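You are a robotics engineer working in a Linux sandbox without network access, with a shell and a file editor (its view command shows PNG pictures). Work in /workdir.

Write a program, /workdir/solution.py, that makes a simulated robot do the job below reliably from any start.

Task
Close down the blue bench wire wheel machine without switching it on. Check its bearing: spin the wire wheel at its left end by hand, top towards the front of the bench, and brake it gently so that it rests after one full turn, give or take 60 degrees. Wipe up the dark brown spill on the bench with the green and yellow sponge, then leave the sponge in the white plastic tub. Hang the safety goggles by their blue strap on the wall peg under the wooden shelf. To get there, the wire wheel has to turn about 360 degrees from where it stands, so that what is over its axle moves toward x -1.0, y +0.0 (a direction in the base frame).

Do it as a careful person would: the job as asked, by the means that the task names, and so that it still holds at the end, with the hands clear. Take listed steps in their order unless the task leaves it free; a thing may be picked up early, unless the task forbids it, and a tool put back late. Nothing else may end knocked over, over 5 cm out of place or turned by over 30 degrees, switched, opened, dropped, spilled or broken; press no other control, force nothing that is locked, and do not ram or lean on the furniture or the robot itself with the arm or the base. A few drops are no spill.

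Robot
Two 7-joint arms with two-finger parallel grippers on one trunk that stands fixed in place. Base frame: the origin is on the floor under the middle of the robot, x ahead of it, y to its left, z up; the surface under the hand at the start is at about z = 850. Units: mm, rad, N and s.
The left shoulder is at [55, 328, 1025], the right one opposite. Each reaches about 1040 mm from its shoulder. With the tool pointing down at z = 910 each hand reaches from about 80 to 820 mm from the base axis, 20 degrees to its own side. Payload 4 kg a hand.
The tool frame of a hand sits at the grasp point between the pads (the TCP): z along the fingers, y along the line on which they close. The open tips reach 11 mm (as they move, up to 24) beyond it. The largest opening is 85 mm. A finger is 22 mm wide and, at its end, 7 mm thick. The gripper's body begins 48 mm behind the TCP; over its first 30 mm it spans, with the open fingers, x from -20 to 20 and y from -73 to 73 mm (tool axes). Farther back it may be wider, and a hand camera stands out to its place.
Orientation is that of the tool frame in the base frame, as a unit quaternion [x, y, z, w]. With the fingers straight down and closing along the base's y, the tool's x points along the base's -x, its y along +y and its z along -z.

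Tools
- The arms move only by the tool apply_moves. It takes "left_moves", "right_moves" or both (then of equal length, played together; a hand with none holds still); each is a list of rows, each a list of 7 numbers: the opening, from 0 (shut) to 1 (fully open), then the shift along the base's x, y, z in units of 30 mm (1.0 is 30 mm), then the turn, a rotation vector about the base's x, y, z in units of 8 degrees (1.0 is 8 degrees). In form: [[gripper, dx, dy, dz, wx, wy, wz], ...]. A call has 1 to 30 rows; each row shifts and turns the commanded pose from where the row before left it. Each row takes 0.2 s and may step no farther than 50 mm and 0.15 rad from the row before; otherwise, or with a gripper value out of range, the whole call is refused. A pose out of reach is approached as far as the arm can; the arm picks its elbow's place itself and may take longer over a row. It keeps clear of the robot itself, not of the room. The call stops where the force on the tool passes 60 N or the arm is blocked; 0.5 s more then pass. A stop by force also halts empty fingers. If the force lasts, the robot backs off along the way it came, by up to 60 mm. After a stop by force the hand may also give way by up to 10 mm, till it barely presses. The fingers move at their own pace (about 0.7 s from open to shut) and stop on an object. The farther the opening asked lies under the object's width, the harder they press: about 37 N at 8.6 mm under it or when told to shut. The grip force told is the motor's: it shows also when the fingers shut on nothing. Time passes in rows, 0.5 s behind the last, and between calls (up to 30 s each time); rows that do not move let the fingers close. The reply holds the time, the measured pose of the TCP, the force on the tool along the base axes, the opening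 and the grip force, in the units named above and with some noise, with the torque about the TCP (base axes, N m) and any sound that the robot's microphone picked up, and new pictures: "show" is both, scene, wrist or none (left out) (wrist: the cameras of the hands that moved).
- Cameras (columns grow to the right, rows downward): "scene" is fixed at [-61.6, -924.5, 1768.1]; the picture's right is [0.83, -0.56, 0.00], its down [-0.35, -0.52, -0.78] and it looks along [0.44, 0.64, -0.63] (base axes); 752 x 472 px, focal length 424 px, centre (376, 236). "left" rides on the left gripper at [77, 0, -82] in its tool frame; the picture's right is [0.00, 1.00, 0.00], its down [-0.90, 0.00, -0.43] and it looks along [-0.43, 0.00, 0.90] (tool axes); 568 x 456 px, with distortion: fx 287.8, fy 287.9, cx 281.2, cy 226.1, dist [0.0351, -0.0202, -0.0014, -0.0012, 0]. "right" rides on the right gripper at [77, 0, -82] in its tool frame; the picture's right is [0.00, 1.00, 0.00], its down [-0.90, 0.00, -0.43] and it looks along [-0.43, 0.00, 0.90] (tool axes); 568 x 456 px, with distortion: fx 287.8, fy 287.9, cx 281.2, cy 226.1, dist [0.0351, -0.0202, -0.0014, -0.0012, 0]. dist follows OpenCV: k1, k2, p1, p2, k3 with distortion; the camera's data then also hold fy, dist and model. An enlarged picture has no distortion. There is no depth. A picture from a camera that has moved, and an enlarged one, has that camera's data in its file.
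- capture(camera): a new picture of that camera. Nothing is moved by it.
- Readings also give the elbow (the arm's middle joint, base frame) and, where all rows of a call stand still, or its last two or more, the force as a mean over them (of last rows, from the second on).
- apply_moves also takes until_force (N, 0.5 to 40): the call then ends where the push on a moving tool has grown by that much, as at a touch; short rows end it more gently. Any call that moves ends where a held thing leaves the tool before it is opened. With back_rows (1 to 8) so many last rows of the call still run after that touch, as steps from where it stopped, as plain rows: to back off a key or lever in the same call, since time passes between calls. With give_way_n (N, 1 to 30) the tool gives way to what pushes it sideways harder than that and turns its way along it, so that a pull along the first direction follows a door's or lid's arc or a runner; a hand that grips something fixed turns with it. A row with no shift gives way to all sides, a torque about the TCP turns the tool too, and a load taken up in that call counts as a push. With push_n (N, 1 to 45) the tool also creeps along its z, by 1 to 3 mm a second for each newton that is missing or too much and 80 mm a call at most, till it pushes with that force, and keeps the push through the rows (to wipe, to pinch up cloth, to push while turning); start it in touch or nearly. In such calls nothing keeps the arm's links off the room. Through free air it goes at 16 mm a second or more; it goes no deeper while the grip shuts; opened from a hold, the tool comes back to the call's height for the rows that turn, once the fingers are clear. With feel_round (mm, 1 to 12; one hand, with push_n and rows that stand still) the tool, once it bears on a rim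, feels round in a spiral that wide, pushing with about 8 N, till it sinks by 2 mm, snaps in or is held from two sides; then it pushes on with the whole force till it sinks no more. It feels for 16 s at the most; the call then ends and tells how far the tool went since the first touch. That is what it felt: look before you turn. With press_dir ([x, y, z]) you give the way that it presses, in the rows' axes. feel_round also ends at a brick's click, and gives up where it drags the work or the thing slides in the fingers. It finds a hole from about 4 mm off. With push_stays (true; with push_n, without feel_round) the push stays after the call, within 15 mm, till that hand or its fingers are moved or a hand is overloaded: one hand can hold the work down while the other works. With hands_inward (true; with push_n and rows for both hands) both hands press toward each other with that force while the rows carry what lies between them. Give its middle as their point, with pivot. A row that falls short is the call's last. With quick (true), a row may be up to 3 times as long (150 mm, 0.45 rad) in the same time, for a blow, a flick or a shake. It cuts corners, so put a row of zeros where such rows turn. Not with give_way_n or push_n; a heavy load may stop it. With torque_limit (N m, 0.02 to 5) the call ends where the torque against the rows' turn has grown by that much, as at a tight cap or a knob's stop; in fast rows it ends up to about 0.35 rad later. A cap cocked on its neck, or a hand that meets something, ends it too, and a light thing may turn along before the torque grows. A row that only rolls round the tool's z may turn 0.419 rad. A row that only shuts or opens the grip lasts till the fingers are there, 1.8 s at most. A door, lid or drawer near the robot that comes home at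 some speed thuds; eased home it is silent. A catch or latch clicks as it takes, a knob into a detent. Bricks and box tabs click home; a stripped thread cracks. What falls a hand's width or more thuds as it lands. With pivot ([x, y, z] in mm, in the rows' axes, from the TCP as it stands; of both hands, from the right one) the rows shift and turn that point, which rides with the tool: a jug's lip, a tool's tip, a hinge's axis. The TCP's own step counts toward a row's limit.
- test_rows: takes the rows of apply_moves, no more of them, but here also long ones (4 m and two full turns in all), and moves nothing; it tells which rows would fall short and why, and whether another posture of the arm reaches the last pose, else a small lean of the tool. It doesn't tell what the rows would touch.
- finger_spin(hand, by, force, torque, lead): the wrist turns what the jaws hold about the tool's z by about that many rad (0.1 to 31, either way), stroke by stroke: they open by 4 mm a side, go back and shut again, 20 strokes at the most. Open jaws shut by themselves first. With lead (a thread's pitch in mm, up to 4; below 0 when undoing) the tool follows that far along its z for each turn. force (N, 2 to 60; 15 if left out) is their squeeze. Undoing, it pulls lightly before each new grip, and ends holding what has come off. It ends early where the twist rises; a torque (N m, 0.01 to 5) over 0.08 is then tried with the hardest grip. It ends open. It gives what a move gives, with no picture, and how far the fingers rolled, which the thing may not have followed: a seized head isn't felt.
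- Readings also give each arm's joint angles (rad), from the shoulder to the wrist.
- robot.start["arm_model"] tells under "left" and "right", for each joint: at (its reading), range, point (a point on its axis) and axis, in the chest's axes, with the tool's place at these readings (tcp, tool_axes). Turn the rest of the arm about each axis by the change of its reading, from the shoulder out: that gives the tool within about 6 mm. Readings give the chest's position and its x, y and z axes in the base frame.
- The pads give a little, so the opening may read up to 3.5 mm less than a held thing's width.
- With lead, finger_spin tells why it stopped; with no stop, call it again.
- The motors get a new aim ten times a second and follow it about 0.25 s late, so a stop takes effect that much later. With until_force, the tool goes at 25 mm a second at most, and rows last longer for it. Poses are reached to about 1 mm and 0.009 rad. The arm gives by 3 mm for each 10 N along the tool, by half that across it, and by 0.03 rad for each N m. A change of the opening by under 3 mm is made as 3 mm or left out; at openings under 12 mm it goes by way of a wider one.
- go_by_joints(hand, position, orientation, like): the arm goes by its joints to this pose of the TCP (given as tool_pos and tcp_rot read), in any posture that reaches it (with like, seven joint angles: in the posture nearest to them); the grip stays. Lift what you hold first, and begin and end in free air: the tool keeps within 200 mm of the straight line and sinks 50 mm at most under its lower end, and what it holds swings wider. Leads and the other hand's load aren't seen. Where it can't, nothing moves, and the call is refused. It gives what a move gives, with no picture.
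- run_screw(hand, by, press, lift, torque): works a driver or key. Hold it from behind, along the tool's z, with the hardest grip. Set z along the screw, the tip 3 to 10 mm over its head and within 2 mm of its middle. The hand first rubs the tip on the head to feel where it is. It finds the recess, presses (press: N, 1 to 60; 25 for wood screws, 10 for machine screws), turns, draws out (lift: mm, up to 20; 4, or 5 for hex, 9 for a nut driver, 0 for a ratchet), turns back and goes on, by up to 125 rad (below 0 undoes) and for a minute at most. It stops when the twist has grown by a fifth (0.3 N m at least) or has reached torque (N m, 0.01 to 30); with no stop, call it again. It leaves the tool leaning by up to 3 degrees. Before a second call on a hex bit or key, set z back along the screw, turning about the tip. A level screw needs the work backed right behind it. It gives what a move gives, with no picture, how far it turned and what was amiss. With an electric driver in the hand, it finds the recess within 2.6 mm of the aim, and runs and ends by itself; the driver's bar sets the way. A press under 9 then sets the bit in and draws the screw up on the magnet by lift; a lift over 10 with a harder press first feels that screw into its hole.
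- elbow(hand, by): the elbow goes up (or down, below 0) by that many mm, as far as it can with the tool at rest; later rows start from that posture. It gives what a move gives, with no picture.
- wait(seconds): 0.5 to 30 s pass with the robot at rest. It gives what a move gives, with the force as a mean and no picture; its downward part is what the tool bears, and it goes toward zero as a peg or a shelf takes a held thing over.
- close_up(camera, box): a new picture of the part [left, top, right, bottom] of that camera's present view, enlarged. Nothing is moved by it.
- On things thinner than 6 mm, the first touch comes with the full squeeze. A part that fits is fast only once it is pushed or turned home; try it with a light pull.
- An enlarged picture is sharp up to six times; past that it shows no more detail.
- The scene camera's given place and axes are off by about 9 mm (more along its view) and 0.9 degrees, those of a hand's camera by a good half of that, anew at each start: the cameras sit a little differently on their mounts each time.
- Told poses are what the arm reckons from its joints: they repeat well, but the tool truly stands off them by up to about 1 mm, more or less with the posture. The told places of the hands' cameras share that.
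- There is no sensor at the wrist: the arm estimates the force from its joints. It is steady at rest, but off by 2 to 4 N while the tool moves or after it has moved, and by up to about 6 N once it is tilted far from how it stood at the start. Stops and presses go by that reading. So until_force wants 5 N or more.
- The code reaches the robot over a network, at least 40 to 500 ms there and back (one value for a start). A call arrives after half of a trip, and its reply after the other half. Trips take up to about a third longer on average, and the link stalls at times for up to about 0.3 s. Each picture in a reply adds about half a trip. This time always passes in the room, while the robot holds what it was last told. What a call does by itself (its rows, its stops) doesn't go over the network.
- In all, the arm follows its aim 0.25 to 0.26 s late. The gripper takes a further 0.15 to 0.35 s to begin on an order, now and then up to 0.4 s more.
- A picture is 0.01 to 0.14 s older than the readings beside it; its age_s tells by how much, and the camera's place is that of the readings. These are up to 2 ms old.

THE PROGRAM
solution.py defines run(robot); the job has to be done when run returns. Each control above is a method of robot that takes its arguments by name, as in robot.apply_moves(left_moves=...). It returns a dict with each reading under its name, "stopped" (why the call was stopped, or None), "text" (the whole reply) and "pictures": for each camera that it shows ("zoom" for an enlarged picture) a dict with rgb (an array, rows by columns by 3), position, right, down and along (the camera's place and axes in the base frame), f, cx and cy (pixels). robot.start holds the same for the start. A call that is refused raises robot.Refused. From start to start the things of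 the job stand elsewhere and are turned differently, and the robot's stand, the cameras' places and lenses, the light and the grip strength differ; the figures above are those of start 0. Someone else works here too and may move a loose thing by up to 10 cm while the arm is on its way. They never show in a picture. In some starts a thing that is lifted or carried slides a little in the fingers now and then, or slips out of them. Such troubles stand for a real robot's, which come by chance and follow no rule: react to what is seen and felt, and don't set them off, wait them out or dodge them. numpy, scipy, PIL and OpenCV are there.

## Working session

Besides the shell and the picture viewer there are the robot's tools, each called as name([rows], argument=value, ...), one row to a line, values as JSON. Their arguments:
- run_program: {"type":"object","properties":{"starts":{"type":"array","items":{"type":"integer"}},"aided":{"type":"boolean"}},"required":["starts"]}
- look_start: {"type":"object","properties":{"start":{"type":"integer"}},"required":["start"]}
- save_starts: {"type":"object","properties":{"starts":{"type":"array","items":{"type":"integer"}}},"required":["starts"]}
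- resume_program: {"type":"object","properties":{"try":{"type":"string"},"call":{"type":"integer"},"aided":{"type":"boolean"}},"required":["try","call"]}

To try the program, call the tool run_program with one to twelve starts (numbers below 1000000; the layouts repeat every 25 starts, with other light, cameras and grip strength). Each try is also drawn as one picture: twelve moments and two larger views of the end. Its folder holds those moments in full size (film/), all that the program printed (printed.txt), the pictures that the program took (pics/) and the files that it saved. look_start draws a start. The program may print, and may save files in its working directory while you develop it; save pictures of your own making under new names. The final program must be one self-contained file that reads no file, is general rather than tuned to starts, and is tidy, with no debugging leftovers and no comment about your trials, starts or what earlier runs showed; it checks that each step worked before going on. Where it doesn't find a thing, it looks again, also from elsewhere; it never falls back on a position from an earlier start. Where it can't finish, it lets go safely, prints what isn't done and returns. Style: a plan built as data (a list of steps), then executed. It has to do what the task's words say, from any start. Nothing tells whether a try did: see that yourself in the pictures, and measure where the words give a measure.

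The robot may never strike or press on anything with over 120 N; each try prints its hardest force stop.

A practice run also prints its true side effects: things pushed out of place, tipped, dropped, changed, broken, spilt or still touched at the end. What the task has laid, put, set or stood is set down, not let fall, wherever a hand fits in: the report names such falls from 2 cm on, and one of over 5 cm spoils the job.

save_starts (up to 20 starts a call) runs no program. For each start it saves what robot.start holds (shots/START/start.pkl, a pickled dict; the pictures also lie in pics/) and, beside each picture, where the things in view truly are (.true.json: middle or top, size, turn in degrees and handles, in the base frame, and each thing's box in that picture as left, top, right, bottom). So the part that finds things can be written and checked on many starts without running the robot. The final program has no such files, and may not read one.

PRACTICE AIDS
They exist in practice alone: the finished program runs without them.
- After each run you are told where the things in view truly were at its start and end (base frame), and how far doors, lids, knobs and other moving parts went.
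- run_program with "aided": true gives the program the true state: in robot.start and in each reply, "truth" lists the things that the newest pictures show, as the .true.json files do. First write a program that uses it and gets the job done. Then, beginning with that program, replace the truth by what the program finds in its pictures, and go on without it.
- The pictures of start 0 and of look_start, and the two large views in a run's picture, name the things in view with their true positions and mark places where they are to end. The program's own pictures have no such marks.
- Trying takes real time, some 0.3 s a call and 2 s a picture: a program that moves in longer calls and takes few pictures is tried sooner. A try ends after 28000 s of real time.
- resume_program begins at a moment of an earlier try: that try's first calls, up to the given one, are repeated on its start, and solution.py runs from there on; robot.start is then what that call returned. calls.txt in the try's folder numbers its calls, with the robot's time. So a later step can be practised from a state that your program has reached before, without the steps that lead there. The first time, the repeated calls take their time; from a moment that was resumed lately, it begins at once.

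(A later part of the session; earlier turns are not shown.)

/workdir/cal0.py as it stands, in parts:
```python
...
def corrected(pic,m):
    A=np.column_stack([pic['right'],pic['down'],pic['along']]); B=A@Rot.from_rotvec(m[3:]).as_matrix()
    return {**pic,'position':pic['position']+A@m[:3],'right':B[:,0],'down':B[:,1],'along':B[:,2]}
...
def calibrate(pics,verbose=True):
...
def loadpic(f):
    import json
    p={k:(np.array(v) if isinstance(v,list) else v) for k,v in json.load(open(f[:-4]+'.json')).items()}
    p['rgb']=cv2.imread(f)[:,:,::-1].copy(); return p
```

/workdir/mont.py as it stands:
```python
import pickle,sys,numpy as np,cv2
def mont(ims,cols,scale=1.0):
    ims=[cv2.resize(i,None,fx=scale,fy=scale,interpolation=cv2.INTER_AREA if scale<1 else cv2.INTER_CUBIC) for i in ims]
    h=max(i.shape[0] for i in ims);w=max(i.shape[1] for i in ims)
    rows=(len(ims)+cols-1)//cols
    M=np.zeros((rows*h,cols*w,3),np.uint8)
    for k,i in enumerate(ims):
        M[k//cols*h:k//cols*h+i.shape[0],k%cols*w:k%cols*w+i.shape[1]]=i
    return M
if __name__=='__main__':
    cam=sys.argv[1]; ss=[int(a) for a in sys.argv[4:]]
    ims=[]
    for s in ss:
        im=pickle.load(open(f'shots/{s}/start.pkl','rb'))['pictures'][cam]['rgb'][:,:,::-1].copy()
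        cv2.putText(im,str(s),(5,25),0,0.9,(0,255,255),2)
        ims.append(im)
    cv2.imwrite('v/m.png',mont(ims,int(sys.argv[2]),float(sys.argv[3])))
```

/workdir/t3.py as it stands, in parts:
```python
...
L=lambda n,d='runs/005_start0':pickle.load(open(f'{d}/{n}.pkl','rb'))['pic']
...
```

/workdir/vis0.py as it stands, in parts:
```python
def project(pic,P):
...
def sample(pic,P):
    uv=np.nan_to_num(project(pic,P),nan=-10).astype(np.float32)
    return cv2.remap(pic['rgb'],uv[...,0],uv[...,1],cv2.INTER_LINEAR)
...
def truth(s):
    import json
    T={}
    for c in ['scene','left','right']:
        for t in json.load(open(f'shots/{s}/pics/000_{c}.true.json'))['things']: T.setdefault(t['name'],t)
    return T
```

```bash
cd /workdir; ls runs/009_start11/pics | grep png | tr '\n' ' '; cat > t8.py <<'E'
exec(open('t3.py').read().split("if __name__")[0]); exec(open('cal0.py').read())
import glob
ims=[]
for s in [11,12,16,3]:
    T=truth(s); W=np.array(T['wire wheel']['pivot'])
    for h in ['right','left']:
        fs=sorted(glob.glob(f'runs/009_start{s}/pics/*_{h}.png'))[:4]; pics=[loadpic(f) for f in fs]
        print(s,h,end=' '); m=calibrate(pics,False); print(np.round(m[:3],1),np.round(np.degrees(m[3:]),2).tolist())
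        if h=='right' or s==11: ims+=[p['rgb'][:,:,::-1] for p in pics[1:]]
        for p in pics:
            o=[]
            for q in (p,corrected(p,m)):
                im=cv2.cvtColor(q['rgb'],cv2.COLOR_RGB2HSV); mk=((im[...,0]>40)&(im[...,0]<85)&(im[...,1]>70)).astype(np.uint8)
                c=np.array(T['sponge']['centre']); X,Y=np.meshgrid(np.arange(-80,80,1.),np.arange(-80,80,1.),indexing='ij')
                v=sample({**q,'rgb':mk*255},np.dstack([X+c[0],Y+c[1],X*0+881]))>127
                if v.sum()>4800: o.append(np.round([X[v].mean(),Y[v].mean(),v.sum()],1))
            if o: print('    ',*o)
cv2.imwrite('v/m.png',mont(ims,3,0.6))
E
python3 t8.py
```

```text
000_left.png 000_right.png 000_scene.png 004_right.png 006_right.png 009_right.png 014_left.png 016_left.png 019_left.png 022_right.png 024_right.png 028_left.png 029_zoom.png 11 right [ 1.5  5.  -4.1] [-0.13, 0.16, 0.17]
     [   8.8    0.9 5625. ] [   2.     0.2 5773. ]
     [   5.3    8.8 5442. ] [   2.6    3.1 5655. ]
11 left [  0.4  -2.4 -10.1] [-0.11, 0.38, -0.59]
12 right [0.8 0.6 1.8] [0.2, 0.34, -0.19]
     [  -1.1    6.  6037. ] [  -0.5   -1.2 5907. ]
12 left [2.9 2.1 3.8] [0.2, -0.1, 0.13]
     [  -6.3    0.2 5395. ] [  -6.4    4.  5283. ]
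     [  -1.9    4.8 5442. ] [  -4.7    3.  5390. ]
     [   1.     2.3 6177. ] [   1.     0.9 6064. ]
     [   4.5    0.3 6240. ] [   0.1    0.9 6120. ]
16 right [1.2 1.5 1.6] [-0.26, -0.18, -0.12]
     [   1.3    0.8 5096. ] [   5.1    0.4 5033. ]
     [   4.9   -1.9 5901. ] [   0.7   -1.5 5916. ]
     [   1.6    3.2 6005. ] [   0.5   -0.2 6057. ]
16 left [-0.7  3.  -1.7] [-0.05, 0.53, 0.14]
3 right [3.8 0.5 4.7] [0.3, 0.35, 0.01]
     [  -0.3   11.4 6240. ] [  -0.3   -0.1 6033. ]
3 left [-2.3 -1.4 -3.4] [0.03, 0.16, -0.49]
     [  -4.9    1.1 5976. ] [   0.9    1.7 6022. ]
```

View /workdir/v/m.png

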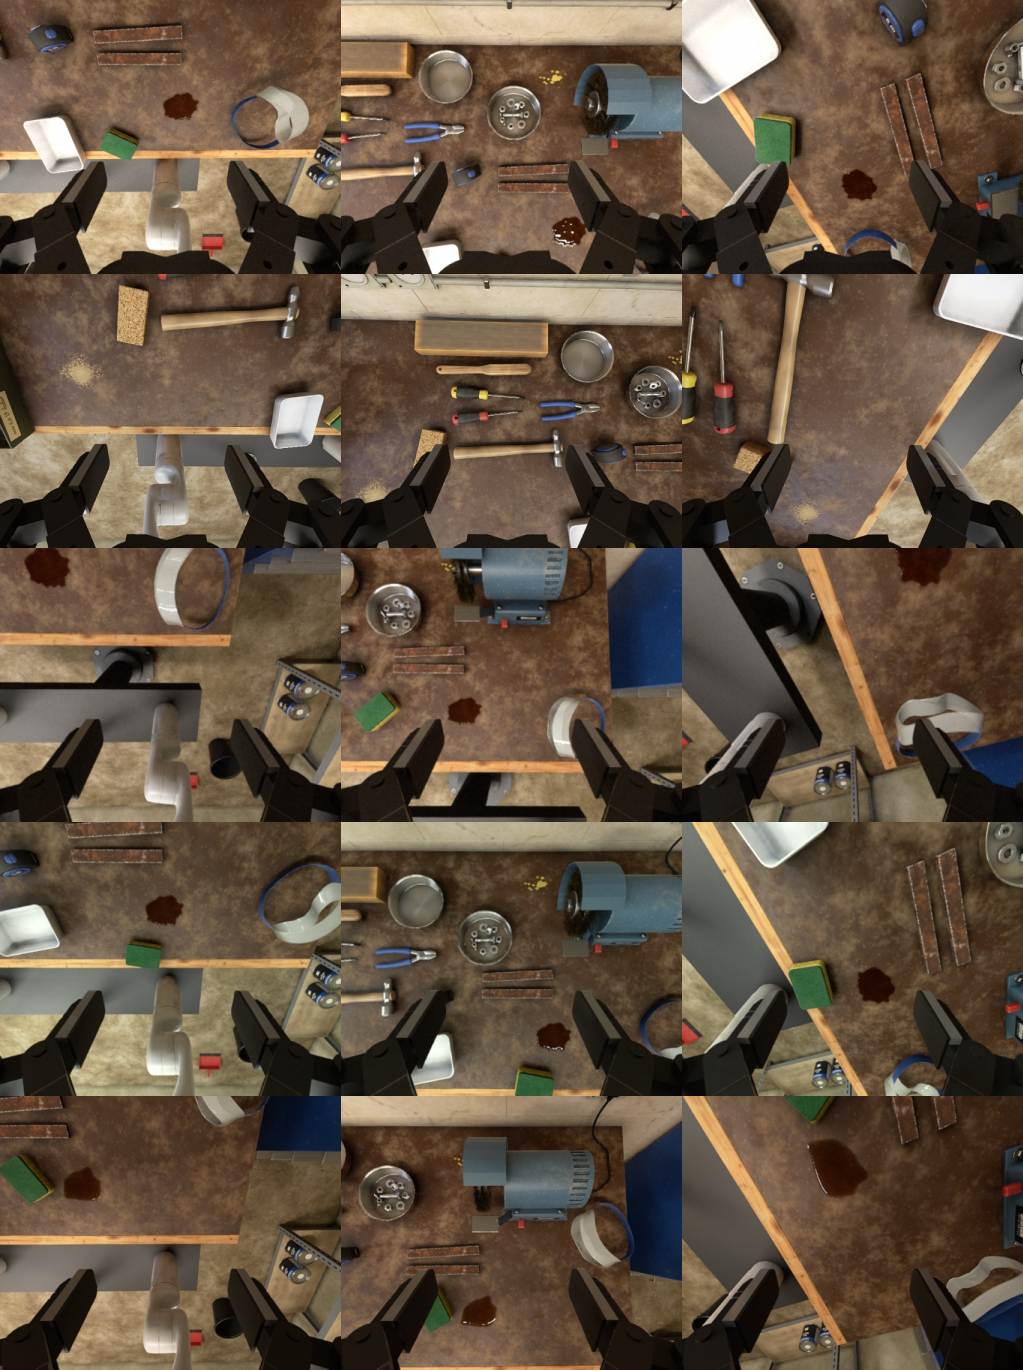

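```bash
cd /workdir; cat > t9.py <<'E'
exec(open('t3.py').read().split("if __name__")[0]); exec(open('cal0.py').read())
import glob
def benchcol(p,W):
    X,Y=np.meshgrid(np.arange(W[0]-420,W[0]-230,4.),np.arange(W[1]-300,W[1]+900,4.))
    c=sample(p,np.dstack([X,Y,X*0+850])).reshape(-1,3); c=c[c.sum(1)>90]
    return np.median(c,0) if len(c)>300 else None
for s in [11,12,16,3]:
    W=truth(s)['wire wheel']['pivot']
    for h in ['right','left']:
        print(s,h,*[benchcol(loadpic(f),W) for f in sorted(glob.glob(f'runs/009_start{s}/pics/*_{h}.png'))[:4]])
def med(p,P): 
    c=sample(p,np.array(P,float).reshape(1,-1,3))[0]; return np.median(c,0).astype(int)
g=np.array([[i,j,0] for i in range(-15,16,5) for j in range(-15,16,5)])
for s in range(25):
    st=pickle.load(open(f'shots/{s}/start.pkl','rb'))['pictures']; T=truth(s); W=np.array(T['wire wheel']['pivot'])
    r,l=st['right'],st['left']
    print(s,'R',benchcol(r,W),'spill',med(r,g+W+[-330,30,-130]),'| L',benchcol(l,W),'tub',med(l,g*2+T['plastic tub']['centre']),'sp',med(l,g+T['sponge']['centre']+[0,0,16]),med(r,g+T['sponge']['centre']+[0,0,16]))
E
python3 t9.py
```

```text
11 right [121.  92.  70.] [129. 102.  82.] [126.  99.  79.] [113.  85.  64.]
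11 left [107.  82.  65.] [112.  90.  74.] [117.  95.  79.] [116.  96.  83.]
12 right [106.  76.  55.] [113.  86.  66.] [118.  92.  72.] [86. 61. 40.]
12 left [108.  83.  62.] [110.  89.  69.] [115.  94.  73.] [99. 81. 60.]
16 right [94. 74. 54.] [96. 81. 63.] [95. 80. 64.] [89. 70. 50.]
16 left [86. 68. 54.] [106.  88.  75.] [96. 81. 69.] [100.  86.  76.]
3 right [92. 67. 45.] [95. 73. 52.] [98. 76. 56.] [82. 57. 36.]
3 left [105.  78.  55.] [119.  92.  70.] [110.  85.  67.] [125.  98.  79.]
0 R [94. 69. 49.] spill [44 13  3] | L [106.  82.  62.] tub [229 232 230] sp [0 0 0] [ 66 109  66]
1 R [109.  79.  59.] spill [49 15  4] | L [93. 67. 50.] tub [220 210 203] sp [52 87 52] [0 0 0]
2 R [99. 76. 62.] spill [48 21 10] | L [100.  77.  61.] tub [224 227 232] sp [46 91 57] [0 0 0]
3 R [92. 67. 45.] spill [38 11  2] | L [105.  78.  55.] tub [247 239 235] sp [0 0 0] [0 0 0]
4 R [109.  81.  62.] spill [56 26 11] | L [95. 72. 55.] tub [219 216 215] sp [59 99 62] [0 0 0]
5 R [115.  86.  65.] spill [57 21  5] | L [113.  84.  65.] tub [252 249 246] sp [0 0 0] [ 82 136  86]
6 R [119.  90.  68.] spill [61 21  4] | L [108.  81.  60.] tub [207 200 192] sp [0 0 0] [0 0 0]
7 R [113.  86.  66.] spill [47 16  4] | L [99. 73. 55.] tub [227 226 225] sp [0 0 0] [0 0 0]
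8 R [114.  87.  71.] spill [55 19  4] | L [106.  82.  66.] tub [214 212 213] sp [0 0 0] [0 0 0]
9 R [115.  90.  74.] spill [48 18  6] | L [95. 76. 61.] tub [221 227 233] sp [45 86 55] [0 0 0]
10 R [99. 75. 55.] spill [44 14  3] | L [110.  83.  65.] tub [250 247 246] sp [0 0 0] [ 60 101  64]
11 R [121.  92.  70.] spill [59 21  4] | L [107.  82.  65.] tub [0 0 0] sp [0 0 0] [0 0 0]
12 R [106.  76.  55.] spill [51 22  9] | L [108.  83.  62.] tub [253 254 254] sp [ 64 109  70] [0 0 0]
13 R [126.  98.  74.] spill [65 24  5] | L [123.  94.  71.] tub [232 228 221] sp [0 0 0] [0 0 0]
14 R [112.  83.  63.] spill [51 16  3] | L [90. 68. 52.] tub [178 178 178] sp [0 0 0] [0 0 0]
15 R [114.  84.  64.] spill [51 17  5] | L [123.  91.  70.] tub [254 253 251] sp [ 71 113  71] [0 0 0]
16 R [94. 74. 54.] spill [44 16  4] | L [86. 68. 54.] tub [137 141 144] sp [0 0 0] [ 55 110  63]
17 R [120.  95.  75.] spill [61 23  6] | L [107.  84.  68.] tub [0 0 0] sp [0 0 0] [ 70 116  76]
18 R [99. 77. 60.] spill [43 14  4] | L [92. 75. 61.] tub [202 204 207] sp [46 86 56] [0 0 0]
19 R [124.  89.  64.] spill [59 19  4] | L [116.  86.  61.] tub [245 238 232] sp [60 99 57] [0 0 0]
20 R [110.  82.  60.] spill [55 22  8] | L [109.  82.  61.] tub [236 238 239] sp [0 0 0] [ 74 111  74]
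21 R [102.  75.  58.] spill [56 25 12] | L [122.  87.  68.] tub [255 254 255] sp [0 0 0] [ 75 119  84]
22 R [119.  93.  71.] spill [54 20  6] | L [112.  83.  65.] tub [244 240 244] sp [0 0 0] [ 76 121  80]
23 R [159. 123.  94.] spill [80 31  9] | L [125.  96.  76.] tub [242 234 229] sp [0 0 0] [0 0 0]
24 R [94. 79. 63.] spill [43 16  4] | L [106.  80.  62.] tub [226 217 213] sp [0 0 0] [ 65 112  78]
```

```bash
cd /workdir; cat > t10.py <<'E'
exec(open('t3.py').read().split("if __name__")[0]); exec(open('cal0.py').read())
import glob
from scipy.spatial import cKDTree
def blue(p):
    h=cv2.cvtColor(cv2.GaussianBlur(p['rgb'],(0,0),0.7),cv2.COLOR_RGB2HSV)
    return (h[...,0]>=104)&(h[...,0]<=130)&(h[...,1]>70)&(h[...,2]>22)
data=[]
for s in [11,12,16,3]:
    g=truth(s)['safety goggles']
    pics=[loadpic(f) for f in sorted(glob.glob(f'runs/009_start{s}/pics/*_right.png'))[:4]]; m=calibrate(pics,False)
    for p in pics: data.append((corrected(p,m),g))
st=pickle.load(open('shots/0/start.pkl','rb'))['pictures']; m=calibrate([st['right'],L('r_top'),L('g_top')],False)
g=truth(0)['safety goggles']; data+=[(corrected(L('r_top'),m),g),(corrected(L('g_top'),m),g),(corrected(L('g_obl'),m),dict(centre=[378,-661,887],yaw=14))]
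def curve(x,n=120):
    a,b,v0,e,z0,z1,pw=x
    t=np.linspace(-1.9,1.9,n); u=a*np.sign(np.sin(t))*np.abs(np.sin(t))**e; v=v0+b*np.sign(np.cos(t))*np.abs(np.cos(t))**e
    return np.c_[u,v,z0+(z1-z0)*((v0+b-v)/b).clip(0)**pw]
def world(C,g): return C@Rot.from_euler('z',g['yaw'],degrees=True).as_matrix().T+[*g['centre'][:2],850]
x0=np.array([81,67,10,1,10,30,1.]); obs=[]
for p,g in data:
    mk=blue(p); uv=project(p,world(curve(x0),g)); ok=np.isfinite(uv).all(1)
    if ok.sum()<60: continue
    thick=cv2.morphologyEx(mk.astype(np.uint8),cv2.MORPH_OPEN,np.ones((25,25),np.uint8)); mk&=cv2.dilate(thick,np.ones((15,15),np.uint8))==0
    pts=np.argwhere(mk)[:,::-1]; 
    if not len(pts): continue
    d=cKDTree(uv[ok]).query(pts)[0]; sc=np.linalg.norm(np.array(g['centre'])-p['position'])/288
    pts=pts[d*sc<22]
    if len(pts)>150: obs.append((p,g,pts[::max(1,len(pts)//400)],sc))
def res(x):
    r=[]
    for p,g,pts,sc in obs:
        uv=project(p,world(curve(x,400),g)); uv=uv[np.isfinite(uv).all(1)]; r.append(cKDTree(uv).query(pts)[0]*sc)
    return np.concatenate(r)
x=least_squares(res,x0,loss='soft_l1',f_scale=5,diff_step=1e-2).x; print(np.round(x,2).tolist(),len(obs))
ims=[]
for p,g,pts,sc in obs:
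    im=p['rgb'][:,:,::-1].copy(); c=project(p,g['centre']); r=int(130/sc); k=330/(2*r)
    M=np.array([[k,0,165-k*c[0]],[0,k,165-k*c[1]]]); im=cv2.warpAffine(im,M,(330,330),flags=cv2.INTER_CUBIC)
    for dz in (-10,10):
        for q in project(p,world(curve(x,40)+[0,0,dz],g)):
            if np.isfinite(q).all(): cv2.circle(im,tuple((q*k+M[:,2]).round().astype(int).tolist()),1,(0,255,255),-1)
    ims.append(im)
cv2.imwrite('v/m.png',mont(ims,5))
E
python3 t10.py
```

```text
[79.71, 59.42, 17.5, 0.88, 9.76, 32.63, 0.87] 16
```

View /workdir/v/m.png

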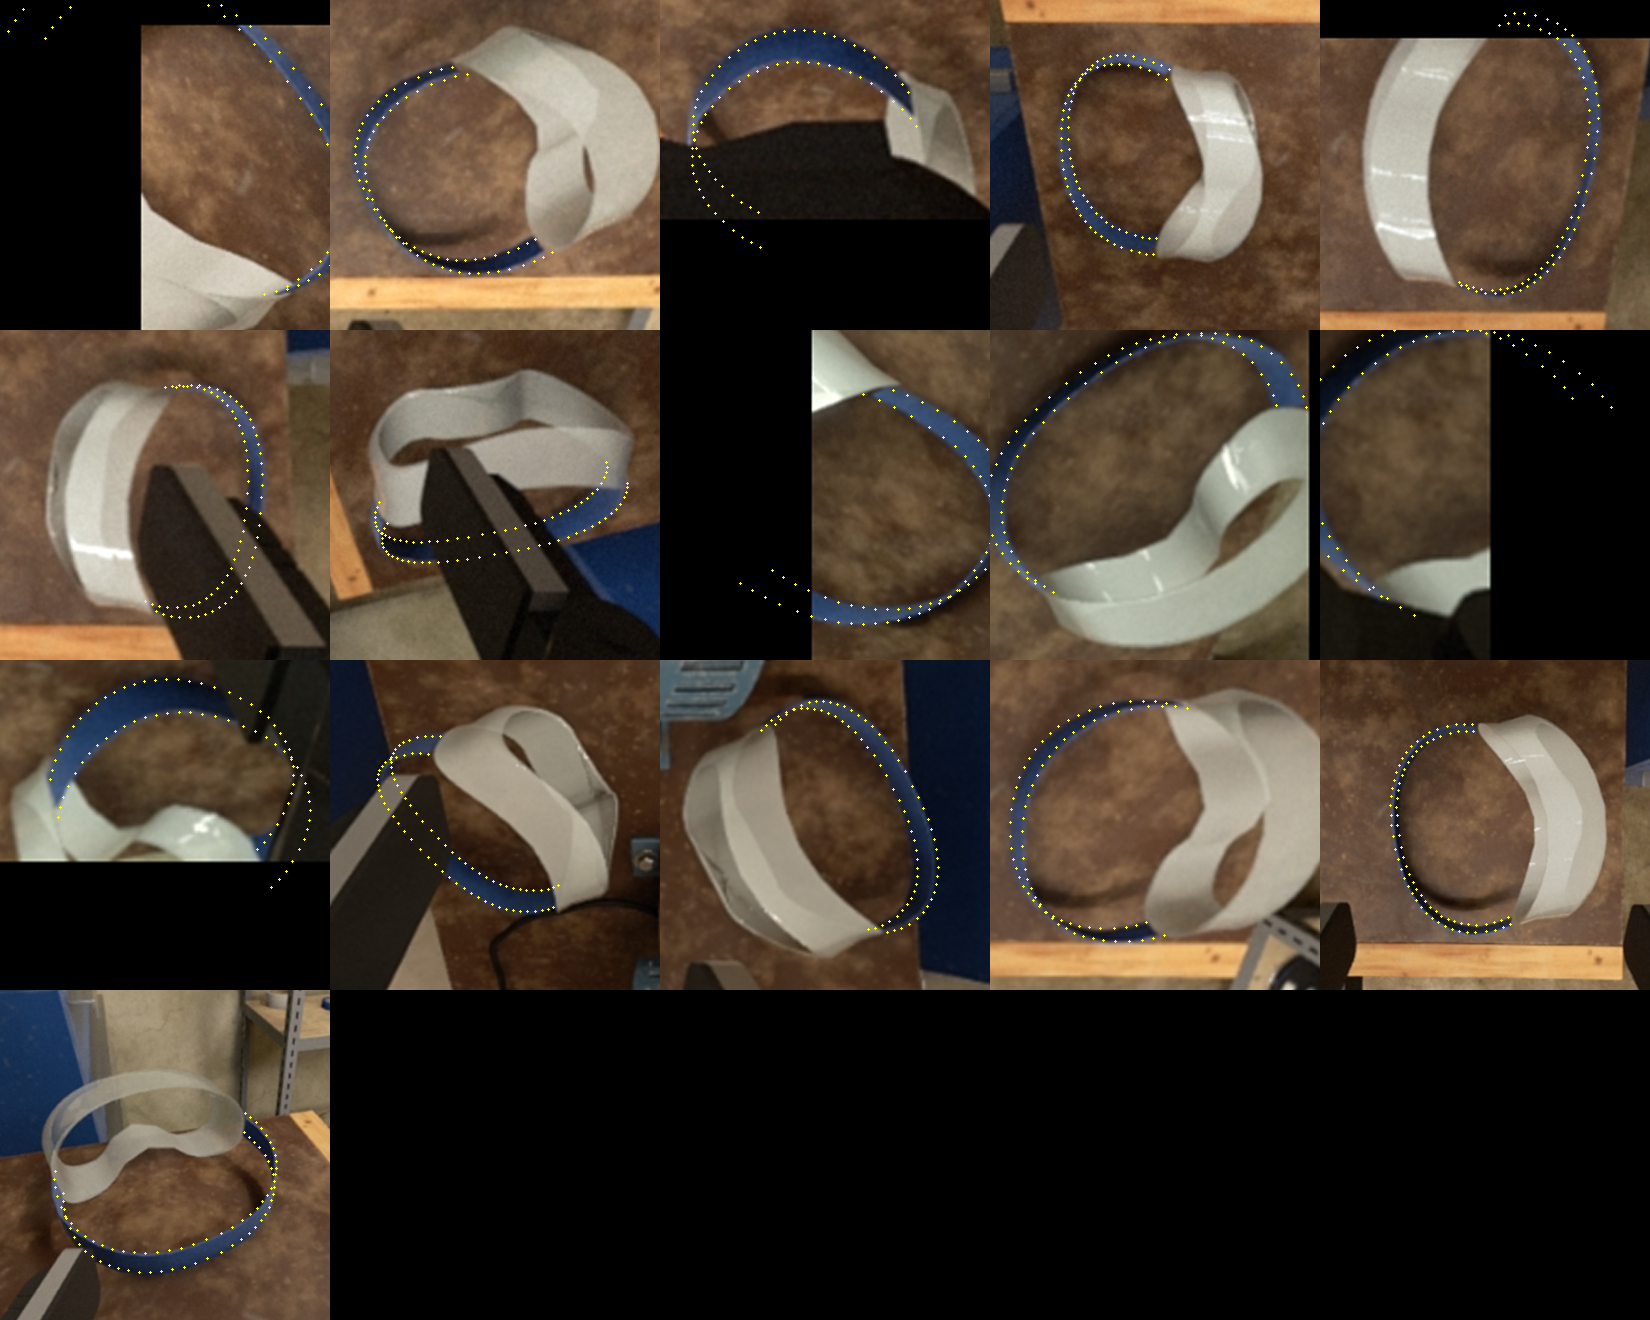

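```bash
cd /workdir; mkdir -p src; cat > src/a_base.py <<'E'
"""Close down the bench wire wheel machine.

The robot spins the wire wheel through one turn and brakes it, wipes up the
spill, leaves the sponge in the tub and hangs the goggles on the wall peg.
All places come from the hand cameras and from touch.  Units are mm, rad, N
and s, in the base frame, unless a name or a comment says otherwise.
"""
from collections import namedtuple

import cv2
import numpy as np
from scipy.optimize import least_squares
from scipy.spatial import cKDTree
from scipy.spatial.transform import Rotation

X, Y, Z = np.eye(3)
BENCH = 850.0               # height of the bench top
CLEAR = 1230.0              # the hands travel at this height, above all on the bench
FULL_OPENING = 85.0
TIP_REACH = 24.0            # shut finger tips, beyond the TCP
TIP_HALF_WIDTH = 11.0
CAMERA_PLACE = np.array([77.0, 0.0, -82.0])


class Trouble(Exception):
    """A step did not work out; it may be tried again."""


# ---------------------------------------------------------------- geometry

class Pose(namedtuple("Pose", "p R")):
    """A place and a rotation matrix."""

    def apply(self, points):
        return np.asarray(points, float) @ self.R.T + self.p

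    def times(self, other):
        return Pose(self.apply(other.p), self.R @ other.R)

    def inverse(self):
        return Pose(-self.R.T @ self.p, self.R.T)

    def shifted(self, by):
        return Pose(self.p + by, self.R)

    def at_height(self, z):
        return Pose(np.array([self.p[0], self.p[1], z]), self.R)

    def near(self, other, distance, angle):
        return norm(self.p - other.p) < distance and norm(turn_between(self.R, other.R)) < angle


def norm(vector):
    return float(np.linalg.norm(vector))


def unit(vector):
    return np.asarray(vector, float) / norm(vector)


def turn(vector):
    return Rotation.from_rotvec(vector).as_matrix()


def turn_between(start, end):
    return Rotation.from_matrix(end @ start.T).as_rotvec()


def axes(z, x):
    """The rotation with this z axis whose x axis lies nearest to x."""
    z = unit(z)
    x = unit(x - z * (x @ z))
    return np.column_stack([x, np.cross(z, x), z])


def pointing(place, yaw=0.0, pitch=0.0):
    """A tool pose: fingers down, camera toward yaw, then raised toward it by pitch (degrees)."""
    rotation = turn(Z * np.radians(yaw)) @ turn(-Y * np.radians(pitch)) @ axes(-Z, X)
    return Pose(np.array(place, float), rotation)


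def with_camera_at(eye, yaw, pitch):
    pose = pointing(eye, yaw, pitch)
    return pose.shifted(-pose.R @ CAMERA_PLACE)


def lying(x, y, yaw):
    """The pose of a thing that stands on the bench."""
    return Pose(np.array([x, y, BENCH]), turn(Z * yaw))


def heading(vector):
    return float(np.arctan2(vector[1], vector[0]))


def box(xs, ys, zs):
    return np.array([[x, y, z] for x in xs for y in ys for z in zs], float)


def meeting_point(origins, directions):
    """The point nearest to all these rays."""
    across = [np.eye(3) - np.outer(unit(d), unit(d)) for d in directions]
    return np.linalg.solve(sum(across), sum(m @ o for m, o in zip(across, origins)))


# ---------------------------------------------------------------- pictures

def disc(size):
    size = int(size) | 1
    return cv2.getStructuringElement(cv2.MORPH_ELLIPSE, (size, size))


def grown(mask, size):
    return cv2.dilate(mask.astype(np.uint8), disc(size)) > 0


def opened(mask, size):
    return cv2.morphologyEx(mask.astype(np.uint8), cv2.MORPH_OPEN, disc(size)) > 0


def closed(mask, size):
    return cv2.morphologyEx(mask.astype(np.uint8), cv2.MORPH_CLOSE, disc(size)) > 0


def blobs(mask, least):
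    """The pixels (column, row) of each patch of at least so many pixels, largest first."""
    _, labels, stats, _ = cv2.connectedComponentsWithStats(mask.astype(np.uint8))
    areas = stats[1:, cv2.CC_STAT_AREA]
    return [np.argwhere(labels == i + 1)[:, ::-1].astype(float)
            for i in np.argsort(-areas) if areas[i] >= least]


class View:
    """A hand camera's picture; mount corrects the camera's told place and axes."""

    def __init__(self, picture, tool, opening, mount):
        self.picture, self.tool, self.opening = picture, tool, opening
        self.rgb = np.asarray(picture["rgb"])
        told = np.column_stack([picture["right"], picture["down"], picture["along"]])
        self.eye = np.asarray(picture["position"]) + told @ mount[:3]
        self.axes = told @ turn(mount[3:])
        self.focal = np.array([picture["f"], picture.get("fy", picture["f"])], float)
        self.centre = np.array([picture["cx"], picture["cy"]], float)
        self.lens = np.zeros(5) if picture.get("dist") is None else np.asarray(picture["dist"], float)
        self._hsv = None

    def remounted(self, mount):
        return View(self.picture, self.tool, self.opening, mount)

    def project(self, points):
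        """Pixels of the points; those far out of view land far outside the picture."""
        local = (np.asarray(points, float) - self.eye) @ self.axes
        depth = np.maximum(local[..., 2], 5.0)
        x, y = local[..., 0] / depth, local[..., 1] / depth
        k1, k2, p1, p2, k3 = self.lens
        r2 = np.minimum(x * x + y * y, 2.0)
        gain = 1 + r2 * (k1 + r2 * (k2 + r2 * k3))
        bent = np.stack([x * gain + 2 * p1 * x * y + p2 * (r2 + 2 * x * x),
                         y * gain + 2 * p2 * x * y + p1 * (r2 + 2 * y * y)], -1)
        return bent * self.focal + self.centre

    def rays(self, pixels):
        flat = (np.asarray(pixels, float).reshape(-1, 1, 2) - self.centre) / self.focal
        flat = cv2.undistortPoints(flat, np.eye(3), self.lens).reshape(-1, 2)
        return np.column_stack([flat, np.ones(len(flat))]) @ self.axes.T

    def on_plane(self, pixels, level, axis=2):
        rays = self.rays(pixels)
        return self.eye + rays * ((level - self.eye[axis]) / rays[:, axis])[:, None]

    def sample(self, image, points, outside=0):
        """The image's values at a two-dimensional grid of points."""
        at = self.project(points).astype(np.float32)
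        return cv2.remap(image.astype(np.float32), at[..., 0], at[..., 1], cv2.INTER_LINEAR,
                         borderValue=(outside,) * 3)

    def scale(self, point):
        """Millimetres to a pixel at this point."""
        return max((np.asarray(point) - self.eye) @ self.axes[:, 2], 20.0) / self.focal[0]

    def colour(self, hue=(0, 360), saturation=(0, 1), value=(0, 1)):
        """Mask of the pixels in these ranges; the hue is in degrees and may start below 0."""
        if self._hsv is None:
            smooth = cv2.GaussianBlur(self.rgb.astype(np.float32) / 255, (0, 0), 0.7)
            self._hsv = cv2.cvtColor(smooth, cv2.COLOR_RGB2HSV)
        h, s, v = np.moveaxis(self._hsv, 2, 0)
        return (((h - hue[0]) % 360 <= hue[1] - hue[0]) & (s >= saturation[0])
                & (s <= saturation[1] + 1e-3) & (v >= value[0]) & (v <= value[1] + 1e-3))

    def outline(self, points):
        """Mask of the convex body round the points."""
        mask = np.zeros(self.rgb.shape[:2], np.uint8)
        hull = cv2.convexHull(np.clip(self.project(points), -5000, 5000).astype(np.int32))
        return cv2.fillConvexPoly(mask, hull, 1) > 0

    def fingers(self):
        """Mask of what the hand's own fingers hide."""
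        half = self.opening / 2
        tip = TIP_REACH + 1 - 13 * (self.opening / FULL_OPENING) ** 2
        parts = [box((-22, 22), (-75, 75), (-65, -45))]
        for side in (-1, 1):
            parts.append(np.vstack([box((-13, 13), (side * (half - 1), side * (half + 10)), (-25, tip)),
                                    box((-15, 15), (side * half, side * (half + 22)), (-22,))]))
            parts.append(np.vstack([box((-21, 21), (side * (half - 1), side * (half + 28)), (-18,)),
                                    box((-21, 21), (side * 5, side * (half + 32)), (-55,))]))
        return grown(np.any([self.outline(self.tool.apply(part)) for part in parts], 0), 7)


def bench_grid(low, high, pitch, height=BENCH):
    xs, ys = np.meshgrid(np.arange(low[0], high[0], pitch), np.arange(low[1], high[1], pitch),
                         indexing="ij")
    return np.dstack([xs, ys, np.full(xs.shape, height)])


def bench_matches(first, second, reach):
    """Pixels at which two views show the same bits of the bench's grain."""
    pitch, half = 1.5, 16
    grid = bench_grid((150, -800), (850, 800), pitch)
    grain, seen = [], []
    for view in (first, second):
        light = np.log(view.sample(view.rgb.sum(2), grid) + 30)
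        grain.append(cv2.GaussianBlur(light, (0, 0), 1) - cv2.GaussianBlur(light, (0, 0), 6))
        hidden = view.sample(view.fingers(), grid, outside=1) > 0
        seen.append(cv2.dilate(hidden.astype(np.uint8), np.ones((2 * half + 9,) * 2)) == 0)
    rim = half + reach
    pairs = []
    for i in range(rim, grid.shape[0] - rim, half):
        for j in range(rim, grid.shape[1] - rim, half):
            if not (seen[0][i, j] and seen[1][i, j]):
                continue
            score = cv2.matchTemplate(grain[1][i - rim:i + rim + 1, j - rim:j + rim + 1],
                                      grain[0][i - half:i + half + 1, j - half:j + half + 1],
                                      cv2.TM_CCOEFF_NORMED)
            u, v = np.unravel_index(score.argmax(), score.shape)
            if score[u, v] < 0.7 or min(u, v) < 1 or max(u, v) >= 2 * reach:
                continue
            before = np.array([score[u - 1, v], score[u, v - 1]])
            after = np.array([score[u + 1, v], score[u, v + 1]])
            bend = 2 * score[u, v] - before - after
            if bend.min() > 0.02:
                shift = (np.array([u, v]) - reach + (after - before) / (2 * bend)) * pitch
                pairs.append((grid[i, j], grid[i, j] + [*shift, 0]))
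    pairs = np.reshape(pairs, (-1, 2, 3))
    return first.project(pairs[:, 0]), second.project(pairs[:, 1])


def find_mount(views):
    """The correction to a camera's mount that makes its views of the bench agree."""
    spread = np.array([4, 4, 4, 0.007, 0.007, 0.007])
    guess = np.zeros(6)
    for reach in (18, 5):
        views = [view.remounted(guess * spread) for view in views]
        matches = [(i, j, *bench_matches(views[i], views[j], reach))
                   for i in range(len(views)) for j in range(i)]
        matches = [match for match in matches if len(match[2]) >= 5]

        def gaps(trial):
            seen = [view.remounted(trial * spread) for view in views]
            return np.concatenate([0.5 * trial] + [
                (seen[i].on_plane(a, BENCH) - seen[j].on_plane(b, BENCH))[:, :2].ravel()
                for i, j, a, b in matches])

        for softness in (3.0, 0.7):
            guess = least_squares(gaps, guess, loss="cauchy", f_scale=softness).x
    return guess * spread


E
cat > src/b_hand.py <<'E'
# ---------------------------------------------------------------- arms

class Arm:
    """The kinematics of one arm, from the robot's own model of it."""

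    def __init__(self, start, name):
        model = start["arm_model"][name]
        chest = Pose(np.array(start["chest position"], float), np.array(start["chest axes"], float).T)
        self.rest = np.array(model["at"])
        self.low, self.high = np.array(model["range"]).T
        self.points = chest.apply(model["point"])
        self.axes = np.array([unit(chest.R @ axis) for axis in model["axis"]])
        tool_axes = Rotation.from_matrix(chest.R @ np.array(model["tool_axes"]).T).as_matrix()
        self.tool = Pose(chest.apply(model["tcp"]), tool_axes)
        self.hand_length = norm(self.tool.p - self.points[5])

    def forward(self, joints):
        """The tool's pose, and each joint's point and axis."""
        link = Pose(np.zeros(3), np.eye(3))
        points, directions = [], []
        for rotation, point, axis in zip(turn(self.axes * (joints - self.rest)[:, None]),
                                         self.points, self.axes):
            points.append(link.apply(point))
            directions.append(link.R @ axis)
            link = link.times(Pose(point - rotation @ point, rotation))
        return link.times(self.tool), np.array(points), np.array(directions)

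    def solve(self, pose, seed):
        """Joint angles near the seed for this pose, clear of their limits, or None."""
        joints = np.array(seed, float)
        for count in range(45):
            tool, points, directions = self.forward(joints)
            miss = np.concatenate([(pose.p - tool.p) / 300, turn_between(tool.R, pose.R)])
            if count > 25 and norm(miss) < 0.004:
                return joints
            jacobian = np.vstack([np.cross(directions, tool.p - points).T / 300, directions.T])
            inverse = jacobian.T @ np.linalg.inv(jacobian @ jacobian.T + 1e-3 * np.eye(6))
            step = inverse @ miss
            if count < 20:
                step += (np.eye(7) - inverse @ jacobian)[:, 2] * (seed[2] - joints[2]) * 0.8
            step /= max(1.0, np.abs(step).max() / 0.4)
            joints = np.clip(joints + step, self.low + 0.15, self.high - 0.15)
        return None

    def posture(self, pose):
        """Joint angles for this pose with the elbow up and the wrist least twisted, or None."""
        wrist = pose.p - pose.R[:, 2] * self.hand_length
        swivel = heading(wrist - self.points[0]) * self.axes[0][2]
        found = []
        for bend in (1.0, -1.0):
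            seed = np.array([swivel, 0.5, 0.0, 1.5, 0.0, bend, 0.0])
            tool = self.forward(seed)[0]
            roll = np.arctan2(pose.R[:, 0] @ tool.R[:, 1], pose.R[:, 0] @ tool.R[:, 0])
            seed[6] = -roll
            joints = self.solve(pose, seed)
            if joints is not None and abs(joints[2]) < 0.8:
                found.append(joints)
        return min(found, key=twist, default=None)


def twist(joints):
    return 2 * joints[2] ** 2 + joints[4] ** 2 + 0.3 * joints[6] ** 2


class Hand:
    """One arm with its gripper and its camera."""

    def __init__(self, robot, name, readings):
        self.robot, self.name, self.readings = robot, name, readings
        self.side = 1 if name == "left" else -1
        self.arm = Arm(robot.start, name)
        self.mount = np.zeros(6)
        self.asked = FULL_OPENING
        self.holds = None

    def reading(self, what):
        return self.readings[f"{self.name}_{what}"]

    @property
    def pose(self):
        return Pose(np.array(self.reading("tool_pos"), float),
                    Rotation.from_quat(self.reading("tcp_rot")).as_matrix())

    def reaches(self, *poses):
        return all(self.arm.posture(pose) is not None for pose in poses)

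    def _call(self, tool, may_stop=False, **arguments):
        try:
            reply = getattr(self.robot, tool)(**arguments)
        except self.robot.Refused as refusal:
            raise Trouble(f"{tool} was refused: {refusal}") from None
        self.readings.update(reply)
        if reply["stopped"] and not may_stop:
            raise Trouble(f"the {self.name} hand was stopped: {reply['stopped']}")
        return reply

    def _view(self, picture):
        return View(picture, self.pose, self.reading("gripper_width"), self.mount)

    def first_view(self):
        return self._view(self.robot.start["pictures"][self.name])

    def look(self):
        return self._view(self.robot.capture(camera=self.name)["pictures"][self.name])

    def look_closer(self, frame):
        return self._view(self.robot.close_up(camera=self.name, box=frame)["pictures"]["zoom"])

    def play(self, shifts, turns=None, **options):
        """Run one row for each shift (and turn).  Tells whether a touch ended the rows."""
        turns = np.zeros((len(shifts), 3)) if turns is None else turns
        rows = [[self.asked / FULL_OPENING, *map(float, np.asarray(shift) / 30),
                 *map(float, np.degrees(rotation) / 8)] for shift, rotation in zip(shifts, turns)]
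        for first in range(0, len(rows), 30):
            reply = self._call("apply_moves", may_stop="until_force" in options, **options,
                               **{f"{self.name}_moves": rows[first:first + 30]})
            if reply["stopped"]:
                return True
        return False

    def line(self, pose, step=40.0, **options):
        here = self.pose
        shift, rotation = pose.p - here.p, turn_between(here.R, pose.R)
        count = int(np.ceil(max(norm(shift) / step, norm(rotation) / 0.12, 1)))
        return self.play([shift / count] * count, [rotation / count] * count, **options)

    def feel(self, pose, force=6.0):
        """Creep toward the pose.  Tells whether the hand met something on the way."""
        return self.line(pose, step=4.0, until_force=force)

    def go(self, pose):
        """Take the TCP straight to the pose, into the arm's best posture there."""
        goal = self.arm.posture(pose)
        if goal is None:
            raise Trouble(f"the {self.name} hand cannot reach {np.round(pose.p)}")
        start, here = np.array(self.reading("joint angles")), self.pose
        change = np.abs(goal - start)
        if change[4:].max() < 0.6 and change.max() < 1.0:
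            self.line(pose)
        else:
            legs = int(np.ceil(max(change[[1, 3, 5]].max() / 0.8, change[4] / 1.2,
                                   norm(pose.p - here.p) / 350, 1)))
            for part in np.arange(1, legs) / legs:
                blend = start + part * (goal - start)
                free = self.arm.forward(blend)[0]
                on_line = Pose(here.p + part * (pose.p - here.p), free.R)
                joints = self.arm.solve(on_line, blend)
                self._go_by_joints(*((free, blend) if joints is None else (on_line, joints)))
            self._go_by_joints(pose, goal)
        if not self.pose.near(pose, 6.0, 0.06):
            raise Trouble(f"the {self.name} hand fell short of {np.round(pose.p)}")

    def _go_by_joints(self, pose, joints):
        self._call("go_by_joints", hand=self.name, position=pose.p.tolist(), like=joints.tolist(),
                   orientation=Rotation.from_matrix(pose.R).as_quat().tolist())

    def set_opening(self, opening):
        self.asked = opening
        self.play([np.zeros(3)])

    def rise(self, height):
        """Go straight up, if the hand is lower."""
        if self.pose.p[2] < height - 5:
            self.line(self.pose.at_height(height))

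    def park(self):
        self.go(pointing([310, 480 * self.side, CLEAR - 30], yaw=30 * self.side))


E
cat > t11.py <<'E'
exec(open('src/a_base.py').read()); exec(open('src/b_hand.py').read())
import pickle,time
from dev import truth
np.set_printoptions(precision=2,suppress=True,linewidth=200)
st=pickle.load(open('shots/0/start.pkl','rb'))
A={h:Arm(st,h) for h in ['left','right']}
for h in A:
    for y in (0,60,150,-100): print(h,y,A[h].posture(pointing([380,335*(1 if h=='left' else -1),1000],y)))
t=time.time()
for s in range(25):
    T=truth(s); W=np.array(T['wire wheel']['pivot']); o=[]
    for h in A:
        r=lambda p,z:'Y' if A[h].posture(pointing([p[0],p[1],z],-30*(1 if h=='left' else -1))) is not None else '-'
        o.append(h[0]+':'+r(T['sponge']['centre'],975)+r(W+[-290,15,0],940)+r(T['plastic tub']['centre'],955))
    n=np.array([-np.cos(.733),0,np.sin(.733)])
    print(s,*o,W[:2],A['right'].posture(Pose(W+n*93,axes(-n,Z))),A['left'].posture(with_camera_at(W+[-120,350,130],-72,78)))
print(time.time()-t)
E
cat > dev.py <<'E'
import json,glob,cv2,numpy as np
def truth(s):
    T={}; s=s%25
    for c in ['scene','left','right']:
        for t in json.load(open(f'shots/{s}/pics/000_{c}.true.json'))['things']: T.setdefault(t['name'],t)
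    return T
def loadpic(f):
    p={k:(np.array(v) if isinstance(v,list) else v) for k,v in json.load(open(f[:-4]+'.json')).items()}
    p['rgb']=cv2.imread(f)[:,:,::-1].copy(); return p
E
python3 t11.py
```

```text
left 0 [-0.02  0.09 -0.    1.93  0.    1.13  0.02]
left 60 [-0.02  0.09  0.    1.93  0.    1.13 -1.03]
left 150 None
left -100 None
right 0 [-0.02  0.09 -0.    1.93  0.    1.13  0.02]
right 60 [-0.02  0.09 -0.    1.93  0.    1.13  1.07]
right 150 [-0.02  0.09 -0.    1.93  0.    1.13  2.64]
right -100 [-0.02  0.09 -0.    1.93  0.    1.13 -1.73]
0 l:Y-Y r:YYY [ 700. -350.] [-0.14  0.22 -0.09  1.99 -0.26  0.1   0.3 ] [ 0.23  0.72  0.    1.81  1.23 -1.1  -0.58]
1 l:YYY r:YY- [ 700. -100.] [ 0.61  0.36  0.02  1.79  1.05  0.49 -1.42] [-0.32  0.74  0.    1.77  1.7  -1.41 -0.64]
2 l:YYY r:YY- [800. -50.] [ 0.57  0.59  0.01  1.39  0.82  0.57 -1.14] [-0.35  0.92  0.    1.32  1.76 -1.47 -0.9 ]
3 l:YYY r:YY- [ 700. -150.] [ 0.5   0.3   0.02  1.87  1.07  0.4  -1.38] [-0.22  0.72  0.    1.81  1.61 -1.34 -0.62]
4 l:YYY r:YY- [800. -50.] [ 0.57  0.59  0.01  1.39  0.82  0.57 -1.14] [-0.35  0.92  0.    1.32  1.76 -1.47 -0.9 ]
5 l:Y-Y r:YYY [ 700. -350.] [-0.14  0.22 -0.09  1.99 -0.26  0.1   0.3 ] [ 0.23  0.72  0.    1.81  1.23 -1.1  -0.58]
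6 l:YYY r:YY- [ 650. -150.] [ 0.89  0.22  0.41  2.    1.03  0.35 -1.41] [-0.24  0.66  0.    1.98  1.61 -1.35 -0.51]
7 l:YYY r:YY- [ 750. -200.] [ 0.35  0.36  0.04  1.78  0.87  0.29 -1.07] [-0.1   0.78  0.    1.66  1.54 -1.27 -0.72]
8 l:YYY r:YY- [ 650. -150.] [ 0.89  0.22  0.41  2.    1.03  0.35 -1.41] [-0.24  0.66  0.    1.98  1.61 -1.35 -0.51]
9 l:YYY r:YYY [ 750. -100.] [ 0.54  0.44  0.01  1.65  0.95  0.47 -1.27] [-0.29  0.81  0.    1.59  1.7  -1.4  -0.75]
10 l:Y-Y r:YY- [ 750. -300.] [ 0.11  0.32  0.05  1.85  0.25  0.15 -0.3 ] [ 0.1   0.78  0.    1.66  1.38 -1.14 -0.7 ]
11 l:Y-Y r:YYY [ 650. -400.] [-0.5   0.14 -0.29  2.1  -1.    0.16  1.16] [ 0.37  0.68 -0.    1.93  1.06 -1.05 -0.47]
12 l:YYY r:YY- [ 850. -100.] [ 0.44  0.63  0.01  1.31  0.68  0.51 -0.92] [-0.24  0.99  0.    1.16  1.71 -1.4  -1.01]
13 l:YYY r:YY- [ 650. -150.] [ 0.89  0.22  0.41  2.    1.03  0.35 -1.41] [-0.24  0.66  0.    1.98  1.61 -1.35 -0.51]
14 l:YYY r:YYY [ 650. -300.] [ 0.17  0.11  0.08  2.13  0.72  0.09 -0.79] [ 0.13  0.65  0.    2.01  1.27 -1.18 -0.47]
15 l:YYY r:YY- [ 750. -150.] [ 0.44  0.39  0.02  1.72  0.94  0.38 -1.2 ] [-0.19  0.79  0.    1.63  1.62 -1.33 -0.73]
16 l:Y-Y r:YYY [ 700. -350.] [-0.14  0.22 -0.09  1.99 -0.26  0.1   0.3 ] [ 0.23  0.72  0.    1.81  1.23 -1.1  -0.58]
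17 l:YYY r:YYY [ 650. -200.] [ 0.63  0.16  0.25  2.06  1.12  0.29 -1.39] [-0.12  0.65  0.    2.01  1.5  -1.3  -0.49]
18 l:YYY r:YYY [ 700. -250.] [ 0.3   0.23  0.09  1.97  0.89  0.19 -1.04] [ 0.01  0.71  0.    1.85  1.42 -1.22 -0.59]
19 l:YYY r:YY- [ 700. -100.] [ 0.61  0.36  0.02  1.79  1.05  0.49 -1.42] [-0.32  0.74  0.    1.77  1.7  -1.41 -0.64]
20 l:Y-Y r:YY- [ 800. -250.] [ 0.21  0.43  0.05  1.67  0.48  0.24 -0.59] [ 0.    0.86  0.    1.47  1.51 -1.2  -0.83]
21 l:Y-Y r:YYY [ 850. -200.] [ 0.27  0.56  0.02  1.45  0.53  0.36 -0.68] [-0.08  0.96  0.    1.24  1.61 -1.26 -0.97]
22 l:YYY r:YY- [ 750. -200.] [ 0.35  0.36  0.04  1.78  0.87  0.29 -1.07] [-0.1   0.78  0.    1.66  1.54 -1.27 -0.72]
23 l:YYY r:YYY [ 650. -100.] [ 0.84  0.27  0.22  1.92  1.06  0.47 -1.5 ] [-0.36  0.68 -0.    1.93  1.71 -1.41 -0.54]
24 l:YYY r:YY- [ 750. -200.] [ 0.35  0.36  0.04  1.78  0.87  0.29 -1.07] [-0.1   0.78  0.    1.66  1.54 -1.27 -0.72]
1.9164307117462158
```

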